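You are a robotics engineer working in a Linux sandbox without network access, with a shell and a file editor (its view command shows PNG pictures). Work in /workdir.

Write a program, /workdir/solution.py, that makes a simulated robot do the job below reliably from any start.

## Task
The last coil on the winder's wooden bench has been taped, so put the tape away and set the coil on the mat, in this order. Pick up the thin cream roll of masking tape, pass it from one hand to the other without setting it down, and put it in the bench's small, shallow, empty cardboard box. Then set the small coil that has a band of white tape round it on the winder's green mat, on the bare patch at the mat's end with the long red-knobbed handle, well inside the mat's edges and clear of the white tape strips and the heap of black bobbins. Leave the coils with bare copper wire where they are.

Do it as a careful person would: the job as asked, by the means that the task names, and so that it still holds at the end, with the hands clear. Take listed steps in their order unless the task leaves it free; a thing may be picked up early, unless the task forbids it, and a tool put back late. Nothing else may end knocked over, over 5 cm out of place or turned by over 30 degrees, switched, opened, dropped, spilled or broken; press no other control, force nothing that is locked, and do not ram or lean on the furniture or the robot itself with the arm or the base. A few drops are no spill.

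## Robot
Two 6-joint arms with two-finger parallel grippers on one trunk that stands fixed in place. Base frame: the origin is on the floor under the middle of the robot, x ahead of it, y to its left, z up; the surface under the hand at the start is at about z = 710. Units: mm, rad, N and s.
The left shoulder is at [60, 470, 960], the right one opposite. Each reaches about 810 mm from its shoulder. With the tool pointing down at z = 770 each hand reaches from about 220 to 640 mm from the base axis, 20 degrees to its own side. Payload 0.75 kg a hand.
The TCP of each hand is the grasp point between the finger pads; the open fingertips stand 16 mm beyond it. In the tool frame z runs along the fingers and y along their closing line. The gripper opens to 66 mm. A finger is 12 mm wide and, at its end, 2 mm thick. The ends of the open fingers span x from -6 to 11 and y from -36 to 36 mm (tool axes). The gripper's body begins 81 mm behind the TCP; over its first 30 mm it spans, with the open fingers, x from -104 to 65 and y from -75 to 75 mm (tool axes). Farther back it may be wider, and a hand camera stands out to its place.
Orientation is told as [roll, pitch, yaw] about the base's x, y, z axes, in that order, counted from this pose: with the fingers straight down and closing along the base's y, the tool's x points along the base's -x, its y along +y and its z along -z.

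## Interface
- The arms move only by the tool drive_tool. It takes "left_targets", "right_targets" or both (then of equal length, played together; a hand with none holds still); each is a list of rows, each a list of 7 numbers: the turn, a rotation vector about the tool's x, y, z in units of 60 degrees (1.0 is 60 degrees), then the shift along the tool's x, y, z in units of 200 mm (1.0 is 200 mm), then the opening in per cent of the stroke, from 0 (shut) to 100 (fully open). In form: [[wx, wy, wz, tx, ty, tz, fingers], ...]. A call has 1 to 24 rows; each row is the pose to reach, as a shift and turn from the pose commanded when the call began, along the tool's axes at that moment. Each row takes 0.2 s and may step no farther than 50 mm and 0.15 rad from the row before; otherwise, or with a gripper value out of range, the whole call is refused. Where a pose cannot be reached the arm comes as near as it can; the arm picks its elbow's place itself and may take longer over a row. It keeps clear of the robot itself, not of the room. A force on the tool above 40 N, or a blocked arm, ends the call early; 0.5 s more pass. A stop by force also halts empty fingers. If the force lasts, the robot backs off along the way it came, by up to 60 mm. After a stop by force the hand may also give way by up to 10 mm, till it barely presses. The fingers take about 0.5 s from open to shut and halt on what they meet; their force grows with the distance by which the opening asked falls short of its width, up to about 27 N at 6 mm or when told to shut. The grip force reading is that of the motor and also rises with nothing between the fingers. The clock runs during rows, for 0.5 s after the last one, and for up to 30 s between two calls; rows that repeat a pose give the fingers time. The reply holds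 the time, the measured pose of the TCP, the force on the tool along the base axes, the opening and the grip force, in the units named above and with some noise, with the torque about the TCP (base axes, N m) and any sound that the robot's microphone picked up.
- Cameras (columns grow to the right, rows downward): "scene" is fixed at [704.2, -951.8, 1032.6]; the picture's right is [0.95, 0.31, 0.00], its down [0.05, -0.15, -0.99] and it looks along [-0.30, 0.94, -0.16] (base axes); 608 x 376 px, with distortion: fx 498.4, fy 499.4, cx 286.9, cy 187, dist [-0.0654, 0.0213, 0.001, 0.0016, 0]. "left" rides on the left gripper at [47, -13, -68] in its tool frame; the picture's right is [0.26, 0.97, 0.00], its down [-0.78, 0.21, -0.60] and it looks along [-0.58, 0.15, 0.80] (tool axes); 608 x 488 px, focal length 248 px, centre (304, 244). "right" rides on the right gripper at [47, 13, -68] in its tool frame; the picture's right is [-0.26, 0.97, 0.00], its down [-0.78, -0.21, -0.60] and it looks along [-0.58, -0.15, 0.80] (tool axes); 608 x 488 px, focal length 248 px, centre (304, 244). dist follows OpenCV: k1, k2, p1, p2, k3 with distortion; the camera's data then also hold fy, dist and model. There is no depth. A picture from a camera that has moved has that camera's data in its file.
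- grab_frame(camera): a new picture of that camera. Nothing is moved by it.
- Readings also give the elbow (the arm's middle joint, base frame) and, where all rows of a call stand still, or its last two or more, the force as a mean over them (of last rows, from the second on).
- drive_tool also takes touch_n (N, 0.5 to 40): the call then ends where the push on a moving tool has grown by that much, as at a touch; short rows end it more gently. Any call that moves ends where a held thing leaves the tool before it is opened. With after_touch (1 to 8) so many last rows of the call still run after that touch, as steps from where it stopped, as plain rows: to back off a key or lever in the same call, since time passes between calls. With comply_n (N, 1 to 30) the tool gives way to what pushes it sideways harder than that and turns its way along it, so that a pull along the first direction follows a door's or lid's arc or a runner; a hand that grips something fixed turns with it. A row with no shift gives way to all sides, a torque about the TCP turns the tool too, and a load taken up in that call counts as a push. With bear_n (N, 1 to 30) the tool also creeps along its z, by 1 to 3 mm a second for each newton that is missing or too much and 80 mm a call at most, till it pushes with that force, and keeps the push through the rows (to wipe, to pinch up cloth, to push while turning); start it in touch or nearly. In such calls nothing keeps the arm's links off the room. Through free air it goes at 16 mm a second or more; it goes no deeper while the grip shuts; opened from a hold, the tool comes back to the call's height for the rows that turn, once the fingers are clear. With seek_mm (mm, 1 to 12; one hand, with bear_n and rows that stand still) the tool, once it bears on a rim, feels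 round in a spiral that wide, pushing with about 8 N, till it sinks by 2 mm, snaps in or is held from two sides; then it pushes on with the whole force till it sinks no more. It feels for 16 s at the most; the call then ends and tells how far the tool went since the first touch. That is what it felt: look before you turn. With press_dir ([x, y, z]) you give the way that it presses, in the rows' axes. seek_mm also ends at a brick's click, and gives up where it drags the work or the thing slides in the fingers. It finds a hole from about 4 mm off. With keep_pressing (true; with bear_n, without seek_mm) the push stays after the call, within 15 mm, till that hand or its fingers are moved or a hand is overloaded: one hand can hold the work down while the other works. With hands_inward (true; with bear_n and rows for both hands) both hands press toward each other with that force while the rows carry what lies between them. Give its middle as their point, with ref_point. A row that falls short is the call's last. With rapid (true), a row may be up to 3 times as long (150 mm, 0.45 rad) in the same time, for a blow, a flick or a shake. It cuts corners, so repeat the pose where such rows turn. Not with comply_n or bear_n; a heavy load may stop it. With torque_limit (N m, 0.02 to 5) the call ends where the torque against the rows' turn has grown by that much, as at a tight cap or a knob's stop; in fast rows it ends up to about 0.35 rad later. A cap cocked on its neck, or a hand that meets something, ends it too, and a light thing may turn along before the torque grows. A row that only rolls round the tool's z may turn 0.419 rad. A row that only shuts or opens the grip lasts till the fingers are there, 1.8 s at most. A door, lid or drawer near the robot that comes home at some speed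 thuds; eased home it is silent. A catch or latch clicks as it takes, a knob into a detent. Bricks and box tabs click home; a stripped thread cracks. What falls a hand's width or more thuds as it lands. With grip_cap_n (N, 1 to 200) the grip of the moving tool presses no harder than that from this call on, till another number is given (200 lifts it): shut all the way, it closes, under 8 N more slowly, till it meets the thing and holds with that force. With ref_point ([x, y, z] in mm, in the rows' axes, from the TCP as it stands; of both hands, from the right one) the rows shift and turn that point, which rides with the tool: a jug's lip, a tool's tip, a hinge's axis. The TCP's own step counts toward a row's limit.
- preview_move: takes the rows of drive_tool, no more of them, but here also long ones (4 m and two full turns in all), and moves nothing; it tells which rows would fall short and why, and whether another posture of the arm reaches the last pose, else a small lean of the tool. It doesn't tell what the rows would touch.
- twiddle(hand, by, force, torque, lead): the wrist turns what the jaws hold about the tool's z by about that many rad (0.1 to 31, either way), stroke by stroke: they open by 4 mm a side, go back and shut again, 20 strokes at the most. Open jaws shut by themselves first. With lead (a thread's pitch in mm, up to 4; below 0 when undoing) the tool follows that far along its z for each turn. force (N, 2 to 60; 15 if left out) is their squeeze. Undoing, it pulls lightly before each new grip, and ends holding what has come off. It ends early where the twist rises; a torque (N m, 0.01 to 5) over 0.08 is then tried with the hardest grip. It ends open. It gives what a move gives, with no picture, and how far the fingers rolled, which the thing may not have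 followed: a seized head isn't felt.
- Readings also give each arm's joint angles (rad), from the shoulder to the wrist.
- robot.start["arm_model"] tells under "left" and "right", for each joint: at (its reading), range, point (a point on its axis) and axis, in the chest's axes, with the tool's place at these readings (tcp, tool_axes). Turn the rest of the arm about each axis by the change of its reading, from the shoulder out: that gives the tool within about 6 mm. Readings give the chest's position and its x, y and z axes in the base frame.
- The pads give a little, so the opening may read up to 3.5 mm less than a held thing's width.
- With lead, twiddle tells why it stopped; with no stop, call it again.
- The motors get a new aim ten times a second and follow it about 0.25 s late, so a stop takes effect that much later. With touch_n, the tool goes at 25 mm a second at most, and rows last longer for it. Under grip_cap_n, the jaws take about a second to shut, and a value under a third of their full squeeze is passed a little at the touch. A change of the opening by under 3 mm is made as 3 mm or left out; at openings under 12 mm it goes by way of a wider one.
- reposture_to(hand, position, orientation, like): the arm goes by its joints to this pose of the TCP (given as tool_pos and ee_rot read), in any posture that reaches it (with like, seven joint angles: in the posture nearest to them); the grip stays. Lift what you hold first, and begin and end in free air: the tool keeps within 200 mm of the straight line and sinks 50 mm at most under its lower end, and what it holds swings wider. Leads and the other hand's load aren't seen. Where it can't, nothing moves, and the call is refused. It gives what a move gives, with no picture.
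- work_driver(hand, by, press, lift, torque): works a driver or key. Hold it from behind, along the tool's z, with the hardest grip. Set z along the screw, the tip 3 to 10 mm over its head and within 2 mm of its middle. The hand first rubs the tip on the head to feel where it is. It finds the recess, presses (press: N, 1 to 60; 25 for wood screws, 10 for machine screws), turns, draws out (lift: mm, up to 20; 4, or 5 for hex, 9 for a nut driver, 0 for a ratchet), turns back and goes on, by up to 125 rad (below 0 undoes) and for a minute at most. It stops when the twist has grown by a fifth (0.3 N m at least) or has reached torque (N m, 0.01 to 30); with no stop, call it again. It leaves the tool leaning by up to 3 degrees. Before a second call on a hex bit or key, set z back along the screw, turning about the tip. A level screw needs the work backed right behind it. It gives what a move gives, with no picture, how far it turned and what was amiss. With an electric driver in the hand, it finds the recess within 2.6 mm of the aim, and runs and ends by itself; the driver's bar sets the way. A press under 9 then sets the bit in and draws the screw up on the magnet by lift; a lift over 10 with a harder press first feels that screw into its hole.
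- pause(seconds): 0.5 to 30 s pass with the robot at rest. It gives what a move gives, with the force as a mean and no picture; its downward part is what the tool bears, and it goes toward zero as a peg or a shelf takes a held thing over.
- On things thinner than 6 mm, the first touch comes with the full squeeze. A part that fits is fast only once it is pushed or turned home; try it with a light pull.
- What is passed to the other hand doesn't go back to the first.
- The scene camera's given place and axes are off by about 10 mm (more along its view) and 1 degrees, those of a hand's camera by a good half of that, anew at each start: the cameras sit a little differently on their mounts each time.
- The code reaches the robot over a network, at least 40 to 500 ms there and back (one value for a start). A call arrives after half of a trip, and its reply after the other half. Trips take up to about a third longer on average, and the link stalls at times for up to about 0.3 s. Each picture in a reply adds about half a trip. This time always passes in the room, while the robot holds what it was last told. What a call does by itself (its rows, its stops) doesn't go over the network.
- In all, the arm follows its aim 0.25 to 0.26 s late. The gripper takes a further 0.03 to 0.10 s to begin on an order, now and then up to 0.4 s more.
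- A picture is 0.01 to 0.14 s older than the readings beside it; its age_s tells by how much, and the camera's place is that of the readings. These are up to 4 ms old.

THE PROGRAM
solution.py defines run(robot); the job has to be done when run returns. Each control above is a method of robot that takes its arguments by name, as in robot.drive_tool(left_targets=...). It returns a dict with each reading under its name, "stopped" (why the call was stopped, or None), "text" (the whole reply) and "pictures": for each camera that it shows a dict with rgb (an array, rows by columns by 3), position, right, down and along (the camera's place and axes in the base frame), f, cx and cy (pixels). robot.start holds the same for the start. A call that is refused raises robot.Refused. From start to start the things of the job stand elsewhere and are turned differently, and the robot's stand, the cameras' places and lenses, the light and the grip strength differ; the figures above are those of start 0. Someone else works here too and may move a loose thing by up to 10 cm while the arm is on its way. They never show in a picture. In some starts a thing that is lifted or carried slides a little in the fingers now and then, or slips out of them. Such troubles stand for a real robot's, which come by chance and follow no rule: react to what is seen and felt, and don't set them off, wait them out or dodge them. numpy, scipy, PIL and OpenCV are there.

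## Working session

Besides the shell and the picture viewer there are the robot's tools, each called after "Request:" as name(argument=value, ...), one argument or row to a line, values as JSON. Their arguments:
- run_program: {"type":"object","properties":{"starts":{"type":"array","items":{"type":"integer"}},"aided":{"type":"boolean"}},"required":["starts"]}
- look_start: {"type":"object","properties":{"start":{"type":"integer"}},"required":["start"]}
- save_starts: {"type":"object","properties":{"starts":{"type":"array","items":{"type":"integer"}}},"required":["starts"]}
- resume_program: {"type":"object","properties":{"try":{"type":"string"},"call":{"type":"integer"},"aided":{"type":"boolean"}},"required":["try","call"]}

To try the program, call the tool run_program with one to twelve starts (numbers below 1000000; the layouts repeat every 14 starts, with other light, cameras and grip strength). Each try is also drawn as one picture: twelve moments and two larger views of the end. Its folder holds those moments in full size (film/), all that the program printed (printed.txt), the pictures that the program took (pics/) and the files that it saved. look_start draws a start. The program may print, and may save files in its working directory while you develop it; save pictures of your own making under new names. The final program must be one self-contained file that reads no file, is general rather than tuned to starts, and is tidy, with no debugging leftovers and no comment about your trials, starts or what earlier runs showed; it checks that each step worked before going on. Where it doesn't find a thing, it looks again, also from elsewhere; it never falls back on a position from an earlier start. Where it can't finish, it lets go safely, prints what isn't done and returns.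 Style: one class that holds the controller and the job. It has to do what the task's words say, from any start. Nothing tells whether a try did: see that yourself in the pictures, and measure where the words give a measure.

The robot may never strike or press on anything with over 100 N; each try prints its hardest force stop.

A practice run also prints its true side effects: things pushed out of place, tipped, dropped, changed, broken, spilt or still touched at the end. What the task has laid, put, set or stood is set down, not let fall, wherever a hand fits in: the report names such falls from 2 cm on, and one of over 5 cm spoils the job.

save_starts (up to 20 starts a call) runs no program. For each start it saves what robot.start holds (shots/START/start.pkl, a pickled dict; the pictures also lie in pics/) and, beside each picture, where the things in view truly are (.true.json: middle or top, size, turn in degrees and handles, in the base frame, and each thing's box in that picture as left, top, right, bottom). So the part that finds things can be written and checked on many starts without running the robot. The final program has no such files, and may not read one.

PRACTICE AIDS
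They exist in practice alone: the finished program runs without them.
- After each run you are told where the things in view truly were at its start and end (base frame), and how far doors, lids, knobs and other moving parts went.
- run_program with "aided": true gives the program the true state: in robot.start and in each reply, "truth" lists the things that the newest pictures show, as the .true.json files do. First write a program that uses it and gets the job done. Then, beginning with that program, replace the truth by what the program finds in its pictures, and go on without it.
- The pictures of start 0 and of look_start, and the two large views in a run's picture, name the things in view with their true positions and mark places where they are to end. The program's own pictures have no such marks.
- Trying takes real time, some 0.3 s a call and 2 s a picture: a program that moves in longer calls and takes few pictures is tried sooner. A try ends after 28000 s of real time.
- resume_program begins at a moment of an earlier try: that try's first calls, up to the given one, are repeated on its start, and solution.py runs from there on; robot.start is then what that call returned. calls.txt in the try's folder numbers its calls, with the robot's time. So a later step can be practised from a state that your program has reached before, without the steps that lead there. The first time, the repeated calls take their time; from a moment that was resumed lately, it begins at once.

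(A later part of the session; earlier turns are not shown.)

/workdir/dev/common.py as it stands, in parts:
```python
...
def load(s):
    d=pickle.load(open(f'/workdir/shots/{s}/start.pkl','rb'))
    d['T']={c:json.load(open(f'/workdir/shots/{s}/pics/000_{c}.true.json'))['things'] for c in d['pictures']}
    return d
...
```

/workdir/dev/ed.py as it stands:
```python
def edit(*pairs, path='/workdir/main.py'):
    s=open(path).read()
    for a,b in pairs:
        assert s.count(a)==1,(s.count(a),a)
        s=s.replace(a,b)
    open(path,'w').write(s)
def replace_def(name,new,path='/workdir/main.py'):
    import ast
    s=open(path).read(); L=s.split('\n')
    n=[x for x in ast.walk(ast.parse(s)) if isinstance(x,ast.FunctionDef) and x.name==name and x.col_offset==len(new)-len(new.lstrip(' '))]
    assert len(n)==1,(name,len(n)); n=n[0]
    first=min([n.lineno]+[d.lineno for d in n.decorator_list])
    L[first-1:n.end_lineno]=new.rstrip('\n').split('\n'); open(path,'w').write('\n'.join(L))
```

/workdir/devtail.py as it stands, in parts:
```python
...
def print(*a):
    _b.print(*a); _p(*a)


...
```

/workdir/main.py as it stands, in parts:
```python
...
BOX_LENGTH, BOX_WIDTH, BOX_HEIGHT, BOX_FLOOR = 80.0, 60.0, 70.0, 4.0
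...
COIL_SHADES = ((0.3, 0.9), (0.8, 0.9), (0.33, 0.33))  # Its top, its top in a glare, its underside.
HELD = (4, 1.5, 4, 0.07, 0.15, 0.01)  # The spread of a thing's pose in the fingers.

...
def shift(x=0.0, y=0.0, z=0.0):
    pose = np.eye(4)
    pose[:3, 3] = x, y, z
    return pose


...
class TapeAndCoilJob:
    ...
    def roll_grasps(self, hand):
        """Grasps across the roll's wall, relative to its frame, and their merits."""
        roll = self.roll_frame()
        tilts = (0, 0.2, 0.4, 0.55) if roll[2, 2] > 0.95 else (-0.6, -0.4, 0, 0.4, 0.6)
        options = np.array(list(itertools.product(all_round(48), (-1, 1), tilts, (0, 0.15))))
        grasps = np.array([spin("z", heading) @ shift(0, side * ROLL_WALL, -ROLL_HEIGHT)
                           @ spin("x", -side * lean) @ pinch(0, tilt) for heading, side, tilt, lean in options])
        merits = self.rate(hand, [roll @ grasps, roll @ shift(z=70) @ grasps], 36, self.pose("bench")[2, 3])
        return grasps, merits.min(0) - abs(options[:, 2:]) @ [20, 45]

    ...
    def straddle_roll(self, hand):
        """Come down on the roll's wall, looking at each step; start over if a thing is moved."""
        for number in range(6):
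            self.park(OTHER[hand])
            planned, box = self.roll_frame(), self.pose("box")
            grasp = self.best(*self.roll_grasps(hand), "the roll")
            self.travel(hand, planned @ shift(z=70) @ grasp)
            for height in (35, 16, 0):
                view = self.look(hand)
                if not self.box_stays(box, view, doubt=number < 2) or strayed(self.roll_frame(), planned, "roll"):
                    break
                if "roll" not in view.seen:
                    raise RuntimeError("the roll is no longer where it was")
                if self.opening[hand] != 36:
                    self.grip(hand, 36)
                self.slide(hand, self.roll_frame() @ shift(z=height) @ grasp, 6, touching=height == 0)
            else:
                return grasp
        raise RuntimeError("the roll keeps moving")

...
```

```bash
cd /workdir && python - <<'E'
import pickle,glob,numpy as np
np.set_printoptions(precision=2,suppress=True)
R=[]
for f in sorted(glob.glob('runs/02[01]*/log.pkl')+glob.glob('runs/015*/log.pkl')):
    s,log,sn=pickle.load(open(f,'rb'))
    for i,(n,k,r) in enumerate(log):
        if isinstance(r,str) or n!='drive_tool': continue
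        for h in('left','right'):
            if h+'_targets' in k: R.append((np.linalg.norm(r[h+'_contact_force']),f[5:-8],i+1,h,np.array(r[h+'_joint angles']),r[h+'_contact_force'],r[h+'_tool_pos']))
R.sort(key=lambda r:-r[0])
for r in R[:12]: print('%.0f'%r[0],*r[1:])
E
```

```text
32 020_start4 50 left [ 1.01  0.81  0.    0.87  0.1   1.52 -1.04] [-16.6, 27.5, -3.3] [330.3, -1.0, 891.0]
31 021_start21 58 left [ 1.24  0.91  0.    0.72 -0.    1.55  2.19] [9.8, -29.0, 1.1] [241.4, -65.3, 881.7]
30 020_start4 16 right [ 0.77  0.84  0.    0.82  0.01  1.3  -0.18] [21.3, 21.7, -1.4] [487.1, -52.2, 890.8]
28 020_start4 13 right [0.77 0.93 0.   0.89 0.02 1.16 1.43] [-19.2, -20.2, 1.6] [486.9, -48.7, 822.5]
28 020_start4 14 right [0.78 1.   0.   0.84 0.02 1.13 1.44] [19.6, 19.4, -1.7] [487.9, -39.3, 796.7]
27 020_start21 83 left [1.15 0.96 0.   0.79 0.02 1.02 2.44] [10.5, -25.1, -1.1] [323.2, -121.7, 844.1]
27 021_start21 68 left [1.1  0.9  0.   0.77 0.01 1.49 1.97] [-11.4, 24.1, -2.3] [314.4, -37.1, 871.0]
27 021_start12 11 left [0.85 0.41 0.   0.94 0.09 2.04 0.37] [-14.8, 18.4, -12.1] [323.4, 145.2, 1082.8]
25 015_start2006 46 left [ 1.03  0.69  0.    1.04  0.07  1.49 -1.07] [-12.8, 21.7, -2.2] [313.6, 17.1, 908.9]
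25 020_start13 13 left [ 0.81  0.86  0.    1.16 -0.02  0.69  0.24] [-18.3, 17.2, 2.7] [490.2, 24.5, 799.8]
25 015_start2011 28 right [ 0.64  0.62  0.    1.35  0.74  1.15 -0.95] [19.1, 15.6, -5.0] [403.1, -58.5, 895.4]
25 015_start1012 46 left [ 1.04  0.68  0.    1.04  0.07  1.48 -1.06] [-12.4, 21.8, -1.7] [311.3, 15.3, 910.1]
```

```bash
cd /workdir && python - <<'E'
import sys; sys.path.insert(0,'dev')
from ed import *
edit(("roll @ shift(z=70) @ grasps","roll @ shift(z=HOVER) @ grasps"),("planned @ shift(z=70) @ grasp","planned @ shift(z=HOVER) @ grasp"),
("for height in (35, 16, 0):","for height in (42, 17, 0):"),
("HELD = (4,","HOVER = BOX_HEIGHT + 10  # Fingers this high over the bench clear the box, wherever it stands.\nHELD = (4,"))
E
python dev/mock.py 0 52; cat main.py devtail.py > solution.py && python -c "import solution"
```

```text
25 12 b [467.  40.] [327. -41. -96.] [ 273. -211.] [ 550. -299.]  (4, 'pass_roll') (0.18, 1, 'pick_roll', 1030)
0 failed
```

Request:
run_program(
  starts=[3014,3017,3019,3023,3028,3031,3033,3037,3042,3045,3047,3051],
)

```text
start 3014: the program ran to its end; ended at 270 s after 98 calls; force stops 0; side effects: none; picture: runs/022_start3014/film.png
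truly, at the start (base frame, mm): started masking tape roll middle [518.0, -40.0, 714.0], turned 99.0 degrees; empty packing box middle [318.0, -30.0, 745.0], turned 125.0 degrees; taped coil middle [392.0, -214.0, 719.0], turned 23.0 degrees; green mat top [605.0, -205.0, 800.0], turned -90.0 degrees; wound coil middle [648.0, -226.0, 937.0], turned -90.0 degrees; tape strip middle [557.0, 30.0, 800.0], turned -86.0 degrees; wound coil middle [648.0, -126.0, 937.0], turned -90.0 degrees; tape strip middle [559.0, 44.0, 800.0], turned -86.0 degrees; tape strip middle [559.0, 59.0, 800.0], turned -86.0 degrees; tape strip middle [557.0, 15.0, 800.0], turned -86.0 degrees; tape strip middle [559.0, 73.0, 800.0], turned -86.0 degrees; tape strip middle [560.0, 0.0, 800.0], turned -86.0 degrees; tape strip middle [559.0, -13.0, 800.0], turned -87.0 degrees; tape strip length middle [569.0, 31.0, 800.0], turned to -0.1 degrees (shut 0.0, open 110.0); tape strip length middle [571.0, 45.0, 800.0], turned to -0.1 degrees (shut 0.0, open 110.0); tape strip length middle [570.0, 16.0, 800.0], turned to -0.1 degrees (shut 0.0, open 110.0)
truly, at the end (base frame, mm): started masking tape roll middle [325.0, -34.0, 718.0], turned 86.0 degrees; empty packing box middle [318.0, -30.0, 745.0], turned 125.0 degrees; taped coil middle [595.0, -220.0, 809.0], turned -120.0 degrees; green mat top [605.0, -205.0, 800.0], turned -90.0 degrees; wound coil middle [648.0, -226.0, 937.0], turned -90.0 degrees; tape strip middle [559.0, 176.0, 800.0], turned -86.0 degrees; tape strip middle [557.0, 162.0, 800.0], turned -87.0 degrees; tape strip middle [558.0, 147.0, 800.0], turned -87.0 degrees; tape strip middle [556.0, 132.0, 800.0], turned -87.0 degrees; tape strip length middle [569.0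, 163.0, 800.0], turned to -0.1 degrees (shut 0.0, open 110.0); tape strip middle [557.0, -125.0, 800.0], turned -85.0 degrees; tape strip length middle [570.0, 148.0, 800.0], turned to -0.1 degrees (shut 0.0, open 110.0); tape strip middle [560.0, 117.0, 800.0], turned -87.0 degrees; tape strip length middle [568.0, 132.0, 800.0], turned to -0.1 degrees (shut 0.0, open 110.0); wound coil middle [648.0, -126.0, 937.0], turned -90.0 degrees; tape strip length middle [583.0, 178.0, 800.0], turned to 0.1 degrees (shut 0.0, open 110.0)
truly, parts that move: tape strip length turns from 0 (shut) to 110 (open) degrees: -0.1 at the start, -0.1 to -0.1 on the way, -0.1 at the end; tape strip length turns from 0 (shut) to 110 (open) degrees: -0.1 at the start, -0.1 to -0.1 on the way, -0.1 at the end; tape strip length turns from 0 (shut) to 110 (open) degrees: -0.1 at the start, -0.1 to -0.1 on the way, -0.1 at the end; tape strip length turns from 0 (shut) to 110 (open) degrees: -0.1 at the start, -0.1 to -0.1 on the way, -0.1 at the end; tape strip length turns from 0 (shut) to 110 (open) degrees: -0.1 at the start, -0.1 to -0.1 on the way, -0.1 at the end; tape strip end turns from 0 (shut) to 110 (open) degrees: -0 at the start, -0 to -0 on the way, 0 at the end; tape strip length turns from 0 (shut) to 110 (open) degrees: 0.1 at the start, 0.1 to 0.1 on the way, 0.1 at the end; tape strip length turns from 0 (shut) to 110 (open) degrees: 0 at the start, 0 to 0 on the way, 0 at the end
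Done: the tape is in the box and the taped coil is on the mat.

start 3017: the program ran to its end; ended at 270 s after 96 calls; force stops 0; side effects: none; picture: runs/022_start3017/film.png
truly, at the start (base frame, mm): started masking tape roll middle [503.0, -91.0, 714.0], turned -75.0 degrees; empty packing box middle [295.0, -11.0, 745.0], turned 156.0 degrees; taped coil middle [477.0, -187.0, 719.0], turned 167.0 degrees; green mat top [605.0, -205.0, 800.0], turned -90.0 degrees; wound coil middle [648.0, -226.0, 937.0], turned -90.0 degrees; tape strip middle [557.0, 30.0, 800.0], turned -86.0 degrees; tape strip middle [557.0, 15.0, 800.0], turned -86.0 degrees; tape strip middle [560.0, 0.0, 800.0], turned -86.0 degrees; tape strip middle [559.0, 44.0, 800.0], turned -86.0 degrees; tape strip middle [559.0, -13.0, 800.0], turned -87.0 degrees; tape strip middle [559.0, 59.0, 800.0], turned -86.0 degrees; tape strip middle [560.0, -29.0, 800.0], turned -87.0 degrees; tape strip middle [559.0, 73.0, 800.0], turned -86.0 degrees; tape strip length middle [569.0, 31.0, 800.0], turned to -0.1 degrees (shut 0.0, open 110.0); tape strip length middle [570.0, 16.0, 800.0], turned to -0.1 degrees (shut 0.0, open 110.0); tape strip middle [557.0, 88.0, 800.0], turned -87.0 degrees
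truly, at the end (base frame, mm): started masking tape roll middle [298.0, -12.0, 718.0], turned -156.0 degrees; empty packing box middle [295.0, -11.0, 745.0], turned 156.0 degrees; taped coil middle [596.0, -219.0, 809.0], turned 151.0 degrees; green mat top [605.0, -205.0, 800.0], turned -90.0 degrees; tape strip middle [558.0, 206.0, 800.0], turned -86.0 degrees; tape strip middle [559.0, 220.0, 800.0], turned -86.0 degrees; wound coil middle [648.0, -226.0, 937.0], turned -90.0 degrees; tape strip middle [559.0, 191.0, 800.0], turned -86.0 degrees; tape strip middle [559.0, 176.0, 800.0], turned -86.0 degrees; tape strip middle [557.0, 162.0, 800.0], turned -87.0 degrees; tape strip middle [558.0, 147.0, 800.0], turned -87.0 degrees; tape strip length middle [570.0, 207.0, 800.0], turned to -0.1 degrees (shut 0.0, open 110.0); tape strip length middle [571.0, 221.0, 800.0], turned to -0.1 degrees (shut 0.0, open 110.0); wound coil middle [648.0, 174.0, 937.0], turned -90.0 degrees; tape strip middle [557.0, -125.0, 800.0], turned -85.0 degrees; tape strip length middle [572.0, 192.0, 800.0], turned to -0.1 degrees (shut 0.0, open 110.0)
truly, parts that move: tape strip length turns from 0 (shut) to 110 (open) degrees: -0.1 at the start, -0.1 to -0.1 on the way, -0.1 at the end; tape strip length turns from 0 (shut) to 110 (open) degrees: -0.1 at the start, -0.1 to -0.1 on the way, -0.1 at the end; tape strip length turns from 0 (shut) to 110 (open) degrees: -0.1 at the start, -0.1 to -0.1 on the way, -0.1 at the end; tape strip length turns from 0 (shut) to 110 (open) degrees: -0.1 at the start, -0.1 to -0.1 on the way, -0.1 at the end; tape strip length turns from 0 (shut) to 110 (open) degrees: -0.1 at the start, -0.1 to -0.1 on the way, -0.1 at the end; tape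 strip length turns from 0 (shut) to 110 (open) degrees: -0.1 at the start, -0.1 to -0.1 on the way, -0.1 at the end; tape strip length turns from 0 (shut) to 110 (open) degrees: -0.1 at the start, -0.1 to -0.1 on the way, -0.1 at the end; tape strip length turns from 0 (shut) to 110 (open) degrees: -0.1 at the start, -0.1 to -0.1 on the way, -0.1 at the end
Done: the tape is in the box and the taped coil is on the mat.

start 3019: the program ran to its end; ended at 248 s after 97 calls; force stops 0; side effects: none; picture: runs/022_start3019/film.png
truly, at the start (base frame, mm): started masking tape roll middle [481.0, -97.0, 714.0], turned 1.0 degrees; empty packing box middle [285.0, -76.0, 745.0], turned 113.0 degrees; taped coil middle [248.0, -242.0, 719.0], turned 49.0 degrees; green mat top [605.0, -255.0, 800.0], turned -90.0 degrees; tape strip middle [557.0, 38.0, 800.0], turned -87.0 degrees; tape strip middle [558.0, 53.0, 800.0], turned -87.0 degrees; tape strip middle [559.0, 23.0, 800.0], turned -86.0 degrees; tape strip middle [559.0, 9.0, 800.0], turned -86.0 degrees; tape strip middle [559.0, -6.0, 800.0], turned -86.0 degrees; tape strip middle [556.0, 82.0, 800.0], turned -87.0 degrees; tape strip middle [557.0, -20.0, 800.0], turned -86.0 degrees; tape strip middle [560.0, 67.0, 800.0], turned -87.0 degrees; tape strip middle [557.0, -35.0, 800.0], turned -86.0 degrees; tape strip middle [558.0, 97.0, 800.0], turned -87.0 degrees; tape strip length middle [569.0, 39.0, 800.0], turned to -0.1 degrees (shut 0.0, open 110.0); tape strip length middle [570.0, 54.0, 800.0], turned to -0.1 degrees (shut 0.0, open 110.0)
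truly, at the end (base frame, mm): started masking tape roll middle [290.0, -81.0, 718.0], turned 155.0 degrees; empty packing box middle [285.0, -76.0, 745.0], turned 113.0 degrees; taped coil middle [596.0, -274.0, 809.0], turned -117.0 degrees; green mat top [605.0, -255.0, 800.0], turned -90.0 degrees; wound coil middle [648.0, -276.0, 937.0], turned -90.0 degrees; wound coil middle [648.0, 224.0, 937.0], turned -90.0 degrees; tape strip middle [559.0, 126.0, 800.0], turned -86.0 degrees; tape strip middle [557.0, -175.0, 800.0], turned -85.0 degrees; tape strip middle [557.0, 112.0, 800.0], turned -87.0 degrees; tape strip length middle [572.0, 142.0, 800.0], turned to -0.1 degrees (shut 0.0, open 110.0); tape strip length middle [571.0, 127.0, 800.0], turned to -0.1 degrees (shut 0.0, open 110.0); wound coil middle [648.0, 124.0, 937.0], turned -90.0 degrees; tape strip middle [558.0, 97.0, 800.0], turned -87.0 degrees; tape strip length middle [570.0, -174.0, 800.0], turned to -0.1 degrees (shut 0.0, open 110.0); tape strip length middle [569.0, 113.0, 800.0], turned to -0.1 degrees (shut 0.0, open 110.0); wound coil middle [648.0, -176.0, 937.0], turned -90.0 degrees
truly, parts that move: tape strip length turns from 0 (shut) to 110 (open) degrees: -0.1 at the start, -0.1 to -0.1 on the way, -0.1 at the end; tape strip length turns from 0 (shut) to 110 (open) degrees: -0.1 at the start, -0.1 to -0.1 on the way, -0.1 at the end; tape strip length turns from 0 (shut) to 110 (open) degrees: -0.1 at the start, -0.1 to -0.1 on the way, -0.1 at the end; tape strip length turns from 0 (shut) to 110 (open) degrees: -0.1 at the start, -0.1 to -0.1 on the way, -0.1 at the end; tape strip length turns from 0 (shut) to 110 (open) degrees: 0 at the start, 0 to 0 on the way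, 0 at the end; tape strip length turns from 0 (shut) to 110 (open) degrees: 0.1 at the start, 0.1 to 0.1 on the way, 0.1 at the end; tape strip length turns from 0 (shut) to 110 (open) degrees: -0.1 at the start, -0.1 to -0.1 on the way, -0.1 at the end; tape strip length turns from 0 (shut) to 110 (open) degrees: -0.1 at the start, -0.1 to -0.1 on the way, -0.1 at the end
Done: the tape is in the box and the taped coil is on the mat.

start 3023: the program ran to its end; ended at 242 s after 93 calls; force stops 0; side effects: none; picture: runs/022_start3023/film.png
truly, at the start (base frame, mm): started masking tape roll middle [467.0, 40.0, 714.0], turned 122.0 degrees; empty packing box middle [296.0, -41.0, 745.0], turned -96.0 degrees; taped coil middle [275.0, -212.0, 719.0], turned -65.0 degrees; green mat top [605.0, -205.0, 800.0], turned -90.0 degrees; wound coil middle [648.0, -226.0, 937.0], turned -90.0 degrees; wound coil middle [648.0, -126.0, 937.0], turned -90.0 degrees; tape strip middle [557.0, 30.0, 800.0], turned -86.0 degrees; tape strip middle [559.0, 44.0, 800.0], turned -86.0 degrees; tape strip middle [559.0, 59.0, 800.0], turned -86.0 degrees; tape strip middle [557.0, 15.0, 800.0], turned -86.0 degrees; tape strip middle [559.0, 73.0, 800.0], turned -86.0 degrees; tape strip middle [557.0, 88.0, 800.0], turned -87.0 degrees; tape strip middle [558.0, 103.0, 800.0], turned -87.0 degrees; tape strip middle [560.0, 0.0, 800.0], turned -86.0 degrees; tape strip middle [559.0, -13.0, 800.0], turned -87.0 degrees; wound coil middle [648.0, 74.0, 937.0], turned -90.0 degrees
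truly, at the end (base frame, mm): started masking tape roll middle [297.0, -36.0, 718.0], turned 109.0 degrees; empty packing box middle [296.0, -41.0, 745.0], turned -96.0 degrees; taped coil middle [596.0, -221.0, 809.0], turned 151.0 degrees; green mat top [605.0, -205.0, 800.0], turned -90.0 degrees; tape strip middle [557.0, 162.0, 800.0], turned -87.0 degrees; tape strip middle [560.0, 234.0, 800.0], turned -86.0 degrees; tape strip middle [559.0, 249.0, 800.0], turned -86.0 degrees; tape strip middle [558.0, 147.0, 800.0], turned -87.0 degrees; tape strip middle [557.0, 263.0, 800.0], turned -86.0 degrees; wound coil middle [648.0, 174.0, 937.0], turned -90.0 degrees; tape strip middle [556.0, 132.0, 800.0], turned -87.0 degrees; tape strip length middle [569.0, 163.0, 800.0], turned to -0.1 degrees (shut 0.0, open 110.0); wound coil middle [648.0, -226.0, 937.0], turned -90.0 degrees; tape strip length middle [571.0, 250.0, 800.0], turned to -0.1 degrees (shut 0.0, open 110.0); tape strip length middle [570.0, 148.0, 800.0], turned to -0.1 degrees (shut 0.0, open 110.0); tape strip length middle [569.0, 264.0, 800.0], turned to -0.1 degrees (shut 0.0, open 110.0)
truly, parts that move: tape strip length turns from 0 (shut) to 110 (open) degrees: -0.1 at the start, -0.1 to -0.1 on the way, -0.1 at the end; tape strip length turns from 0 (shut) to 110 (open) degrees: 0.1 at the start, 0.1 to 0.1 on the way, 0.1 at the end; tape strip length turns from 0 (shut) to 110 (open) degrees: -0.1 at the start, -0.1 to -0.1 on the way, -0.1 at the end; tape strip length turns from 0 (shut) to 110 (open) degrees: -0.1 at the start, -0.1 to -0.1 on the way, -0.1 at the end; tape strip length turns from 0 (shut) to 110 (open) degrees: 0.1 at the start, 0.1 to 0.1 on the way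, 0.1 at the end; tape strip length turns from 0 (shut) to 110 (open) degrees: -0 at the start, -0 to -0 on the way, -0 at the end; turret clamp lever turns from 0 (shut) to 55 (open) degrees: -0 at the start, -0 to -0 on the way, -0 at the end; tape strip length turns from 0 (shut) to 110 (open) degrees: -0 at the start, -0.1 to -0 on the way, -0.1 at the end
Done: the tape is in the box and the taped coil is on the mat.

start 3028: the program ran to its end; ended at 256 s after 99 calls; force stops 0; side effects: none; picture: runs/022_start3028/film.png
truly, at the start (base frame, mm): started masking tape roll middle [518.0, -40.0, 714.0], turned 99.0 degrees; empty packing box middle [318.0, -30.0, 745.0], turned 125.0 degrees; taped coil middle [392.0, -214.0, 719.0], turned 23.0 degrees; green mat top [605.0, -205.0, 800.0], turned -90.0 degrees; wound coil middle [648.0, -226.0, 937.0], turned -90.0 degrees; wound coil middle [648.0, -126.0, 937.0], turned -90.0 degrees; tape strip middle [559.0, 59.0, 800.0], turned -86.0 degrees; tape strip middle [559.0, 73.0, 800.0], turned -86.0 degrees; tape strip middle [557.0, 30.0, 800.0], turned -86.0 degrees; tape strip middle [559.0, 44.0, 800.0], turned -86.0 degrees; tape strip middle [558.0, 103.0, 800.0], turned -87.0 degrees; tape strip middle [557.0, 15.0, 800.0], turned -86.0 degrees; tape strip middle [560.0, 0.0, 800.0], turned -86.0 degrees; tape strip length middle [569.0, 89.0, 800.0], turned to -0.1 degrees (shut 0.0, open 110.0); tape strip length middle [571.0, 45.0, 800.0], turned to -0.1 degrees (shut 0.0, open 110.0); tape strip middle [559.0, -13.0, 800.0], turned -87.0 degrees
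truly, at the end (base frame, mm): started masking tape roll middle [310.0, 60.0, 718.0], turned 126.0 degrees; empty packing box middle [304.0, 68.0, 745.0], turned 125.0 degrees; taped coil middle [595.0, -219.0, 809.0], turned 60.0 degrees; green mat top [605.0, -205.0, 800.0], turned -90.0 degrees; wound coil middle [648.0, -226.0, 937.0], turned -90.0 degrees; tape strip middle [559.0, 220.0, 800.0], turned -86.0 degrees; wound coil middle [648.0, -126.0, 937.0], turned -90.0 degrees; tape strip middle [558.0, -103.0, 800.0], turned -85.0 degrees; tape strip middle [558.0, 206.0, 800.0], turned -86.0 degrees; wound coil middle [648.0, 274.0, 937.0], turned -90.0 degrees; tape strip middle [559.0, 191.0, 800.0], turned -86.0 degrees; tape strip length middle [570.0, -102.0, 800.0], turned to -0.1 degrees (shut 0.0, open 110.0); tape strip length middle [570.0, 207.0, 800.0], turned to -0.1 degrees (shut 0.0, open 110.0); tape strip length middle [582.0, -123.0, 800.0], turned to 0.1 degrees (shut 0.0, open 110.0); tape strip middle [559.0, 176.0, 800.0], turned -86.0 degrees; tape strip length middle [572.0, 192.0, 800.0], turned to -0.1 degrees (shut 0.0, open 110.0)
truly, parts that move: tape strip length turns from 0 (shut) to 110 (open) degrees: -0.1 at the start, -0.1 to -0.1 on the way, -0.1 at the end; tape strip length turns from 0 (shut) to 110 (open) degrees: -0.1 at the start, -0.1 to -0.1 on the way, -0.1 at the end; tape strip length turns from 0 (shut) to 110 (open) degrees: -0.1 at the start, -0.1 to -0.1 on the way, -0.1 at the end; tape strip length turns from 0 (shut) to 110 (open) degrees: -0.1 at the start, -0.1 to -0.1 on the way, -0.1 at the end; tape strip length turns from 0 (shut) to 110 (open) degrees: -0.1 at the start, -0.1 to -0.1 on the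 way, -0.1 at the end; tape strip length turns from 0 (shut) to 110 (open) degrees: 0.1 at the start, 0.1 to 0.1 on the way, 0.1 at the end; tape strip length turns from 0 (shut) to 110 (open) degrees: 0.1 at the start, 0.1 to 0.1 on the way, 0.1 at the end; tape strip length turns from 0 (shut) to 110 (open) degrees: 0 at the start, 0 to 0 on the way, 0 at the end
Done: the tape is in the box and the taped coil is on the mat.

start 3031: the program ran to its end; ended at 266 s after 96 calls; force stops 0; side effects: none; picture: runs/022_start3031/film.png
truly, at the start (base frame, mm): started masking tape roll middle [503.0, -91.0, 714.0], turned -75.0 degrees; empty packing box middle [295.0, -11.0, 745.0], turned 156.0 degrees; taped coil middle [477.0, -187.0, 719.0], turned 167.0 degrees; green mat top [605.0, -205.0, 800.0], turned -90.0 degrees; wound coil middle [648.0, -226.0, 937.0], turned -90.0 degrees; tape strip middle [557.0, 88.0, 800.0], turned -87.0 degrees; tape strip middle [559.0, 73.0, 800.0], turned -86.0 degrees; tape strip middle [559.0, 59.0, 800.0], turned -86.0 degrees; tape strip middle [559.0, 44.0, 800.0], turned -86.0 degrees; tape strip middle [557.0, 30.0, 800.0], turned -86.0 degrees; tape strip middle [560.0, 117.0, 800.0], turned -87.0 degrees; wound coil middle [648.0, 74.0, 937.0], turned -90.0 degrees; tape strip middle [557.0, 15.0, 800.0], turned -86.0 degrees; wound coil middle [648.0, -126.0, 937.0], turned -90.0 degrees; tape strip middle [558.0, 147.0, 800.0], turned -87.0 degrees; tape strip length middle [571.0, 74.0, 800.0], turned to -0.1 degrees (shut 0.0, open 110.0)
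truly, at the end (base frame, mm): started masking tape roll middle [302.0, -13.0, 718.0], turned -155.0 degrees; empty packing box middle [295.0, -11.0, 745.0], turned 156.0 degrees; taped coil middle [597.0, -219.0, 809.0], turned 138.0 degrees; green mat top [605.0, -205.0, 800.0], turned -90.0 degrees; wound coil middle [648.0, -226.0, 937.0], turned -90.0 degrees; tape strip middle [559.0, 176.0, 800.0], turned -86.0 degrees; tape strip middle [557.0, 162.0, 800.0], turned -87.0 degrees; tape strip middle [558.0, 147.0, 800.0], turned -87.0 degrees; wound coil middle [648.0, 174.0, 937.0], turned -90.0 degrees; tape strip middle [557.0, -125.0, 800.0], turned -85.0 degrees; tape strip middle [556.0, 132.0, 800.0], turned -87.0 degrees; tape strip length middle [569.0, 163.0, 800.0], turned to -0.1 degrees (shut 0.0, open 110.0); wound coil middle [648.0, 274.0, 937.0], turned -90.0 degrees; tape strip length middle [570.0, 148.0, 800.0], turned to -0.1 degrees (shut 0.0, open 110.0); tape strip middle [560.0, 117.0, 800.0], turned -87.0 degrees; wound coil middle [648.0, -126.0, 937.0], turned -90.0 degrees
truly, parts that move: tape strip length turns from 0 (shut) to 110 (open) degrees: -0.1 at the start, -0.1 to -0.1 on the way, -0.1 at the end; tape strip length turns from 0 (shut) to 110 (open) degrees: -0.1 at the start, -0.1 to -0.1 on the way, -0.1 at the end; tape strip length turns from 0 (shut) to 110 (open) degrees: 0.1 at the start, 0.1 to 0.1 on the way, 0.1 at the end; tape strip length turns from 0 (shut) to 110 (open) degrees: -0 at the start, -0 to -0 on the way, -0 at the end; tape strip length turns from 0 (shut) to 110 (open) degrees: -0.1 at the start, -0.1 to -0.1 on the way, -0.1 at the end; tape strip length turns from 0 (shut) to 110 (open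) degrees: 0.1 at the start, 0.1 to 0.1 on the way, 0.1 at the end; tape strip length turns from 0 (shut) to 110 (open) degrees: 0 at the start, 0 to 0 on the way, 0 at the end; tape strip length turns from 0 (shut) to 110 (open) degrees: -0.1 at the start, -0.1 to -0.1 on the way, -0.1 at the end
Done: the tape is in the box and the taped coil is on the mat.

start 3033: the program ran to its end; ended at 268 s after 97 calls; force stops 0; side effects: none; picture: runs/022_start3033/film.png
truly, at the start (base frame, mm): started masking tape roll middle [481.0, -97.0, 714.0], turned 1.0 degrees; empty packing box middle [285.0, -76.0, 745.0], turned 113.0 degrees; taped coil middle [248.0, -242.0, 719.0], turned 49.0 degrees; green mat top [605.0, -255.0, 800.0], turned -90.0 degrees; tape strip middle [557.0, -20.0, 800.0], turned -86.0 degrees; tape strip middle [559.0, -6.0, 800.0], turned -86.0 degrees; wound coil middle [648.0, -176.0, 937.0], turned -90.0 degrees; tape strip middle [560.0, -50.0, 800.0], turned -86.0 degrees; tape strip middle [559.0, -63.0, 800.0], turned -87.0 degrees; tape strip middle [560.0, -79.0, 800.0], turned -87.0 degrees; tape strip length middle [572.0, -63.0, 800.0], turned to -0.1 degrees (shut 0.0, open 110.0); tape strip length middle [572.0, -78.0, 800.0], turned to -0.1 degrees (shut 0.0, open 110.0); tape strip length middle [582.0, -33.0, 800.0], turned to 0.1 degrees (shut 0.0, open 110.0); tape strip middle [557.0, -175.0, 800.0], turned -85.0 degrees; tape strip length middle [584.0, -48.0, 800.0], turned to 0.1 degrees (shut 0.0, open 110.0); tape strip length middle [584.0, -62.0, 800.0], turned to 0.1 degrees (shut 0.0, open 110.0)
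truly, at the end (base frame, mm): started masking tape roll middle [291.0, -82.0, 718.0], turned 156.0 degrees; empty packing box middle [285.0, -76.0, 745.0], turned 113.0 degrees; taped coil middle [596.0, -267.0, 809.0], turned -122.0 degrees; green mat top [605.0, -255.0, 800.0], turned -90.0 degrees; wound coil middle [648.0, 224.0, 937.0], turned -90.0 degrees; tape strip middle [559.0, 141.0, 800.0], turned -86.0 degrees; tape strip middle [559.0, 126.0, 800.0], turned -86.0 degrees; tape strip middle [557.0, 112.0, 800.0], turned -87.0 degrees; tape strip length middle [572.0, 142.0, 800.0], turned to -0.1 degrees (shut 0.0, open 110.0); tape strip middle [557.0, -175.0, 800.0], turned -85.0 degrees; tape strip length middle [571.0, 127.0, 800.0], turned to -0.1 degrees (shut 0.0, open 110.0); tape strip middle [558.0, 97.0, 800.0], turned -87.0 degrees; wound coil middle [648.0, 124.0, 937.0], turned -90.0 degrees; tape strip length middle [569.0, 113.0, 800.0], turned to -0.1 degrees (shut 0.0, open 110.0); tape strip length middle [584.0, 142.0, 800.0], turned to 0.1 degrees (shut 0.0, open 110.0); tape strip length middle [570.0, -174.0, 800.0], turned to -0.1 degrees (shut 0.0, open 110.0)
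truly, parts that move: tape strip length turns from 0 (shut) to 110 (open) degrees: -0.1 at the start, -0.1 to -0.1 on the way, -0.1 at the end; tape strip length turns from 0 (shut) to 110 (open) degrees: -0.1 at the start, -0.1 to -0.1 on the way, -0.1 at the end; tape strip length turns from 0 (shut) to 110 (open) degrees: 0.1 at the start, 0.1 to 0.1 on the way, 0.1 at the end; tape strip length turns from 0 (shut) to 110 (open) degrees: 0.1 at the start, 0.1 to 0.1 on the way, 0.1 at the end; tape strip length turns from 0 (shut) to 110 (open) degrees: 0.1 at the start, 0.1 to 0.1 on the way, 0.1 at the end; tape strip end turns from 0 (shut) to 110 (open) degrees: 71.7 at the start, 0 to 71.7 on the way, 0 at the end; tape strip length turns from 0 (shut) to 110 (open) degrees: -0.1 at the start, -0.1 to -0.1 on the way, -0.1 at the end; tape strip length turns from 0 (shut) to 110 (open) degrees: -0.1 at the start, -0.1 to -0.1 on the way, -0.1 at the end
Done: the tape is in the box and the taped coil is on the mat.

start 3037: the program ran to its end; ended at 339 s after 135 calls; force stops 0; side effects: none; picture: runs/022_start3037/film.png
truly, at the start (base frame, mm): started masking tape roll middle [467.0, 40.0, 714.0], turned 122.0 degrees; empty packing box middle [296.0, -41.0, 745.0], turned -96.0 degrees; taped coil middle [275.0, -212.0, 719.0], turned -65.0 degrees; green mat top [605.0, -205.0, 800.0], turned -90.0 degrees; wound coil middle [648.0, -226.0, 937.0], turned -90.0 degrees; wound coil middle [648.0, -126.0, 937.0], turned -90.0 degrees; loosely wound reject coil middle [253.0, -320.0, 719.0], turned -90.0 degrees; wound coil middle [648.0, -26.0, 937.0], turned -90.0 degrees; empty bobbin middle [697.0, -230.0,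 812.0], turned 4.0 degrees; tape strip middle [559.0, -13.0, 800.0], turned -87.0 degrees; tape strip middle [557.0, 30.0, 800.0], turned -86.0 degrees; tape strip middle [557.0, 15.0, 800.0], turned -86.0 degrees; tape strip middle [559.0, 44.0, 800.0], turned -86.0 degrees; tape strip middle [559.0, 59.0, 800.0], turned -86.0 degrees; tape strip middle [559.0, 73.0, 800.0], turned -86.0 degrees; empty bobbin middle [694.0, -178.0, 812.0], turned -91.0 degrees
truly, at the end (base frame, mm): started masking tape roll middle [293.0, -49.0, 718.0], turned -13.0 degrees; empty packing box middle [295.0, -41.0, 745.0], turned -96.0 degrees; taped coil middle [594.0, -216.0, 809.0], turned 152.0 degrees; green mat top [605.0, -205.0, 800.0], turned -90.0 degrees; tape strip middle [559.0, 176.0, 800.0], turned -86.0 degrees; tape strip middle [557.0, 162.0, 800.0], turned -87.0 degrees; tape strip middle [558.0, 147.0, 800.0], turned -87.0 degrees; wound coil middle [648.0, 174.0, 937.0], turned -90.0 degrees; tape strip middle [556.0, 132.0, 800.0], turned -87.0 degrees; tape strip length middle [571.0, 177.0, 800.0], turned to -0.1 degrees (shut 0.0, open 110.0); tape strip length middle [569.0, 163.0, 800.0], turned to -0.1 degrees (shut 0.0, open 110.0); tape strip length middle [571.0, 250.0, 800.0], turned to -0.1 degrees (shut 0.0, open 110.0); wound coil middle [648.0, -226.0, 937.0], turned -90.0 degrees; tape strip length middle [570.0, 148.0, 800.0], turned to -0.1 degrees (shut 0.0, open 110.0); wound coil middle [648.0, 274.0, 937.0], turned -90.0 degrees; tape strip middle [560.0, 117.0, 800.0], turned -87.0 degrees
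truly, parts that move: tape strip length turns from 0 (shut) to 110 (open) degrees: -0.1 at the start, -0.1 to -0.1 on the way, -0.1 at the end; tape strip length turns from 0 (shut) to 110 (open) degrees: -0.1 at the start, -0.1 to -0.1 on the way, -0.1 at the end; tape strip length turns from 0 (shut) to 110 (open) degrees: -0.1 at the start, -0.1 to -0.1 on the way, -0.1 at the end; turret clamp lever turns from 0 (shut) to 55 (open) degrees: -0 at the start, -0 to -0 on the way, -0 at the end; tape strip length turns from 0 (shut) to 110 (open) degrees: 0.1 at the start, 0 to 0.1 on the way, 0 at the end; tape strip length turns from 0 (shut) to 110 (open) degrees: 0.1 at the start, 0.1 to 0.1 on the way, 0.1 at the end; tape strip length turns from 0 (shut) to 110 (open) degrees: -0 at the start, -0 to -0 on the way, -0 at the end; tape strip length turns from 0 (shut) to 110 (open) degrees: 0.1 at the start, 0.1 to 0.1 on the way, 0.1 at the end
Trouble: the left hand was stopped: stopped in row 10 (left hand): the held thing left the tool; the commanded pose is now the measured one
Done: the tape is in the box and the taped coil is on the mat.

start 3042: the program ran to its end; ended at 259 s after 97 calls; force stops 0; side effects: none; picture: runs/022_start3042/film.png
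truly, at the start (base frame, mm): started masking tape roll middle [518.0, -40.0, 714.0], turned 99.0 degrees; empty packing box middle [318.0, -30.0, 745.0], turned 125.0 degrees; taped coil middle [392.0, -214.0, 719.0], turned 23.0 degrees; green mat top [605.0, -205.0, 800.0], turned -90.0 degrees; tape strip middle [557.0, 30.0, 800.0], turned -86.0 degrees; tape strip middle [557.0, 15.0, 800.0], turned -86.0 degrees; tape strip middle [559.0, 44.0, 800.0], turned -86.0 degrees; tape strip middle [559.0, 59.0, 800.0], turned -86.0 degrees; tape strip middle [560.0, 0.0, 800.0], turned -86.0 degrees; tape strip middle [559.0, 73.0, 800.0], turned -86.0 degrees; tape strip middle [559.0, -13.0, 800.0], turned -87.0 degrees; tape strip middle [557.0, 88.0, 800.0], turned -87.0 degrees; tape strip middle [560.0, -29.0, 800.0], turned -87.0 degrees; tape strip length middle [569.0, 31.0, 800.0], turned to -0.1 degrees (shut 0.0, open 110.0); tape strip length middle [570.0, 16.0, 800.0], turned to -0.1 degrees (shut 0.0, open 110.0); tape strip middle [558.0, 103.0, 800.0], turned -87.0 degrees
truly, at the end (base frame, mm): started masking tape roll middle [323.0, -35.0, 718.0], turned 85.0 degrees; empty packing box middle [318.0, -30.0, 745.0], turned 125.0 degrees; taped coil middle [593.0, -216.0, 809.0], turned -120.0 degrees; green mat top [605.0, -205.0, 800.0], turned -90.0 degrees; wound coil middle [648.0, -226.0, 937.0], turned -90.0 degrees; tape strip middle [559.0, 176.0, 800.0], turned -86.0 degrees; tape strip middle [557.0, 162.0, 800.0], turned -87.0 degrees; tape strip middle [558.0, 147.0, 800.0], turned -87.0 degrees; tape strip middle [556.0, 132.0, 800.0], turned -87.0 degrees; tape strip middle [557.0, -125.0, 800.0], turned -85.0 degrees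; tape strip length middle [569.0, 163.0, 800.0], turned to -0.1 degrees (shut 0.0, open 110.0); wound coil middle [648.0, 174.0, 937.0], turned -90.0 degrees; tape strip length middle [570.0, 148.0, 800.0], turned to -0.1 degrees (shut 0.0, open 110.0); wound coil middle [648.0, 274.0, 937.0], turned -90.0 degrees; tape strip middle [560.0, 117.0, 800.0], turned -87.0 degrees; tape strip length middle [568.0, 132.0, 800.0], turned to -0.1 degrees (shut 0.0, open 110.0)
truly, parts that move: tape strip length turns from 0 (shut) to 110 (open) degrees: -0.1 at the start, -0.1 to -0.1 on the way, -0.1 at the end; tape strip length turns from 0 (shut) to 110 (open) degrees: -0.1 at the start, -0.1 to -0.1 on the way, -0.1 at the end; tape strip length turns from 0 (shut) to 110 (open) degrees: -0.1 at the start, -0.1 to -0.1 on the way, -0.1 at the end; tape strip length turns from 0 (shut) to 110 (open) degrees: -0.1 at the start, -0.1 to -0.1 on the way, -0.1 at the end; tape strip length turns from 0 (shut) to 110 (open) degrees: -0.1 at the start, -0.1 to -0.1 on the way, -0.1 at the end; tape strip length turns from 0 (shut) to 110 (open) degrees: -0.1 at the start, -0.1 to -0.1 on the way, -0.1 at the end; tape strip length turns from 0 (shut) to 110 (open) degrees: 0.1 at the start, 0.1 to 0.1 on the way, 0.1 at the end; tape strip length turns from 0 (shut) to 110 (open) degrees: 0.1 at the start, 0.1 to 0.1 on the way, 0.1 at the end
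Done: the tape is in the box and the taped coil is on the mat.

start 3045: the program ran to its end; ended at 300 s after 110 calls; force stops 0; side effects: none; picture: runs/022_start3045/film.png
truly, at the start (base frame, mm): started masking tape roll middle [503.0, -91.0, 714.0], turned -75.0 degrees; empty packing box middle [295.0, -11.0, 745.0], turned 156.0 degrees; taped coil middle [477.0, -187.0, 719.0], turned 167.0 degrees; green mat top [605.0, -205.0, 800.0], turned -90.0 degrees; tape strip middle [557.0, 30.0, 800.0], turned -86.0 degrees; tape strip middle [559.0, 44.0, 800.0], turned -86.0 degrees; tape strip middle [559.0, 59.0, 800.0], turned -86.0 degrees; tape strip middle [557.0, 15.0, 800.0], turned -86.0 degrees; tape strip middle [559.0, 73.0, 800.0], turned -86.0 degrees; tape strip middle [557.0, 88.0, 800.0], turned -87.0 degrees; tape strip middle [558.0, 103.0, 800.0], turned -87.0 degrees; tape strip middle [560.0, 0.0, 800.0], turned -86.0 degrees; tape strip middle [559.0, -13.0, 800.0], turned -87.0 degrees; tape strip length middle [569.0, 31.0, 800.0], turned to -0.1 degrees (shut 0.0, open 110.0); tape strip length middle [571.0, 45.0, 800.0], turned to -0.1 degrees (shut 0.0, open 110.0); tape strip middle [560.0, 117.0, 800.0], turned -87.0 degrees
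truly, at the end (base frame, mm): started masking tape roll middle [300.0, -14.0, 718.0], turned -155.0 degrees; empty packing box middle [295.0, -11.0, 745.0], turned 156.0 degrees; taped coil middle [596.0, -220.0, 809.0], turned 142.0 degrees; green mat top [605.0, -205.0, 800.0], turned -90.0 degrees; tape strip middle [559.0, 220.0, 800.0], turned -86.0 degrees; wound coil middle [648.0, -226.0, 937.0], turned -90.0 degrees; tape strip middle [560.0, 234.0, 800.0], turned -86.0 degrees; tape strip middle [559.0, 249.0, 800.0], turned -86.0 degrees; tape strip middle [557.0, 162.0, 800.0], turned -87.0 degrees; tape strip middle [558.0, 147.0, 800.0], turned -87.0 degrees; tape strip length middle [571.0, 221.0, 800.0], turned to -0.1 degrees (shut 0.0, open 110.0); tape strip middle [557.0, -125.0, 800.0], turned -85.0 degrees; wound coil middle [648.0, 174.0, 937.0], turned -90.0 degrees; tape strip length middle [572.0, 235.0, 800.0], turned to -0.1 degrees (shut 0.0, open 110.0); tape strip middle [556.0, 132.0, 800.0], turned -87.0 degrees; tape strip length middle [571.0, 250.0, 800.0], turned to -0.1 degrees (shut 0.0, open 110.0)
truly, parts that move: tape strip length turns from 0 (shut) to 110 (open) degrees: -0.1 at the start, -0.1 to -0.1 on the way, -0.1 at the end; tape strip length turns from 0 (shut) to 110 (open) degrees: -0.1 at the start, -0.1 to -0.1 on the way, -0.1 at the end; tape strip length turns from 0 (shut) to 110 (open) degrees: -0.1 at the start, -0.1 to -0.1 on the way, -0.1 at the end; tape strip length turns from 0 (shut) to 110 (open) degrees: -0.1 at the start, -0.1 to -0.1 on the way, -0.1 at the end; tape strip length turns from 0 (shut) to 110 (open) degrees: -0.1 at the start, -0.1 to 0.1 on the way, -0.1 at the end; tape strip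 length turns from 0 (shut) to 110 (open) degrees: -0.1 at the start, -0.1 to -0.1 on the way, -0.1 at the end; tape strip length turns from 0 (shut) to 110 (open) degrees: -0.1 at the start, -0.1 to -0.1 on the way, -0.1 at the end; tape strip length turns from 0 (shut) to 110 (open) degrees: 0.1 at the start, 0.1 to 0.1 on the way, 0.1 at the end
Done: the tape is in the box and the taped coil is on the mat.

start 3047: the program ran to its end; ended at 295 s after 98 calls; force stops 0; side effects: none; picture: runs/022_start3047/film.png
truly, at the start (base frame, mm): started masking tape roll middle [481.0, -97.0, 714.0], turned 1.0 degrees; empty packing box middle [285.0, -75.0, 745.0], turned 113.0 degrees; taped coil middle [248.0, -242.0, 719.0], turned 50.0 degrees; green mat top [605.0, -255.0, 800.0], turned -90.0 degrees; loosely wound reject coil middle [216.0, -370.0, 719.0], turned -90.0 degrees; wound coil middle [648.0, -276.0, 937.0], turned -90.0 degrees; tape strip middle [559.0, 23.0, 800.0], turned -86.0 degrees; tape strip middle [557.0, 39.0, 800.0], turned -87.0 degrees; tape strip middle [558.0, 54.0, 800.0], turned -87.0 degrees; tape strip length middle [569.0, 39.0, 800.0], turned to -0.1 degrees (shut 0.0, open 110.0); tape strip length middle [570.0, 54.0, 800.0], turned to -0.1 degrees (shut 0.0, open 110.0); wound coil middle [648.0, 24.0, 937.0], turned -90.0 degrees; wound coil middle [648.0, -76.0, 937.0], turned -90.0 degrees; wound coil middle [648.0, 124.0, 937.0], turned -90.0 degrees; wound coil middle [648.0, -176.0, 937.0], turned -90.0 degrees; tape strip middle [557.0, -175.0, 800.0], turned -85.0 degrees
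truly, at the end (base frame, mm): started masking tape roll middle [289.0, -83.0, 718.0], turned 155.0 degrees; empty packing box middle [285.0, -75.0, 745.0], turned 113.0 degrees; taped coil middle [597.0, -271.0, 809.0], turned -122.0 degrees; green mat top [605.0, -255.0, 800.0], turned -90.0 degrees; wound coil middle [648.0, -276.0, 937.0], turned -90.0 degrees; wound coil middle [648.0, 224.0, 937.0], turned -90.0 degrees; tape strip middle [559.0, 141.0, 800.0], turned -86.0 degrees; tape strip length middle [570.0, 157.0, 800.0], turned to -0.1 degrees (shut 0.0, open 110.0); tape strip middle [559.0, 126.0, 800.0], turned -86.0 degrees; tape strip middle [557.0, 112.0, 800.0], turned -87.0 degrees; tape strip middle [557.0, -175.0, 800.0], turned -85.0 degrees; tape strip length middle [572.0, 142.0, 800.0], turned to -0.1 degrees (shut 0.0, open 110.0); tape strip length middle [582.0, 158.0, 800.0], turned to 0.1 degrees (shut 0.0, open 110.0); tape strip length middle [571.0, 127.0, 800.0], turned to -0.1 degrees (shut 0.0, open 110.0); wound coil middle [648.0, 124.0, 937.0], turned -90.0 degrees; tape strip middle [558.0, 98.0, 800.0], turned -87.0 degrees
truly, parts that move: tape strip length turns from 0 (shut) to 110 (open) degrees: -0.1 at the start, -0.1 to -0.1 on the way, -0.1 at the end; tape strip length turns from 0 (shut) to 110 (open) degrees: -0.1 at the start, -0.1 to -0.1 on the way, -0.1 at the end; turret clamp lever turns from 0 (shut) to 55 (open) degrees: -0 at the start, -0 to -0 on the way, -0 at the end; tape strip length turns from 0 (shut) to 110 (open) degrees: -0.1 at the start, -0.1 to -0.1 on the way, -0.1 at the end; tape strip length turns from 0 (shut) to 110 (open) degrees: 0.1 at the start, 0.1 to 0.1 on the way, 0.1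 at the end; tape strip length turns from 0 (shut) to 110 (open) degrees: 0 at the start, 0 to 0 on the way, 0 at the end; tape strip length turns from 0 (shut) to 110 (open) degrees: 0.1 at the start, 0.1 to 0.1 on the way, 0.1 at the end; tape strip length turns from 0 (shut) to 110 (open) degrees: -0.1 at the start, -0.1 to -0.1 on the way, -0.1 at the end
Done: the tape is in the box and the taped coil is on the mat.

start 3051: the program ran to its end; ended at 230 s after 92 calls; force stops 0; side effects: none; picture: runs/022_start3051/film.png
truly, at the start (base frame, mm): started masking tape roll middle [467.0, 40.0, 714.0], turned 122.0 degrees; empty packing box middle [296.0, -41.0, 745.0], turned -96.0 degrees; taped coil middle [275.0, -212.0, 719.0], turned -65.0 degrees; green mat top [605.0, -205.0, 800.0], turned -90.0 degrees; wound coil middle [648.0, -226.0, 937.0], turned -90.0 degrees; tape strip middle [557.0, 88.0, 800.0], turned -87.0 degrees; tape strip middle [558.0, 103.0, 800.0], turned -87.0 degrees; tape strip middle [559.0, 73.0, 800.0], turned -86.0 degrees; wound coil middle [648.0, -126.0, 937.0], turned -90.0 degrees; tape strip middle [559.0, 59.0, 800.0], turned -86.0 degrees; tape strip middle [556.0, 132.0, 800.0], turned -87.0 degrees; tape strip middle [560.0, 117.0, 800.0], turned -87.0 degrees; tape strip middle [559.0, 44.0, 800.0], turned -86.0 degrees; tape strip middle [557.0, 30.0, 800.0], turned -86.0 degrees; tape strip middle [558.0, 147.0, 800.0], turned -87.0 degrees; tape strip length middle [569.0, 89.0, 800.0], turned to -0.1 degrees (shut 0.0, open 110.0)
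truly, at the end (base frame, mm): started masking tape roll middle [298.0, -32.0, 718.0], turned 107.0 degrees; empty packing box middle [296.0, -41.0, 745.0], turned -96.0 degrees; taped coil middle [596.0, -220.0, 809.0], turned 151.0 degrees; green mat top [605.0, -205.0, 800.0], turned -90.0 degrees; tape strip middle [559.0, 220.0, 800.0], turned -86.0 degrees; tape strip middle [560.0, 234.0, 800.0], turned -86.0 degrees; tape strip middle [559.0, 249.0, 800.0], turned -86.0 degrees; wound coil middle [648.0, 174.0, 937.0], turned -90.0 degrees; tape strip length middle [571.0, 221.0, 800.0], turned to -0.1 degrees (shut 0.0, open 110.0); wound coil middle [648.0, -226.0, 937.0], turned -90.0 degrees; tape strip length middle [572.0, 235.0, 800.0], turned to -0.1 degrees (shut 0.0, open 110.0); wound coil middle [648.0, 274.0, 937.0], turned -90.0 degrees; tape strip middle [560.0, 117.0, 800.0], turned -87.0 degrees; tape strip middle [558.0, 103.0, 800.0], turned -87.0 degrees; tape strip middle [557.0, 88.0, 800.0], turned -87.0 degrees; tape strip length middle [570.0, 104.0, 800.0], turned to -0.1 degrees (shut 0.0, open 110.0)
truly, parts that move: tape strip length turns from 0 (shut) to 110 (open) degrees: -0.1 at the start, -0.1 to -0.1 on the way, -0.1 at the end; tape strip length turns from 0 (shut) to 110 (open) degrees: 0.1 at the start, 0.1 to 0.1 on the way, 0.1 at the end; tape strip length turns from 0 (shut) to 110 (open) degrees: 0 at the start, 0 to 0 on the way, 0 at the end; tape strip length turns from 0 (shut) to 110 (open) degrees: -0.1 at the start, -0.1 to -0.1 on the way, -0.1 at the end; tape strip length turns from 0 (shut) to 110 (open) degrees: -0.1 at the start, -0.1 to -0.1 on the way, -0.1 at the end; turret clamp lever turns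 from 0 (shut) to 55 (open) degrees: -0 at the start, -0 to -0 on the way, -0 at the end; tape strip length turns from 0 (shut) to 110 (open) degrees: -0.1 at the start, -0.1 to -0.1 on the way, -0.1 at the end; tape strip length turns from 0 (shut) to 110 (open) degrees: -0.1 at the start, -0.1 to -0.1 on the way, -0.1 at the end
Done: the tape is in the box and the taped coil is on the mat.
```

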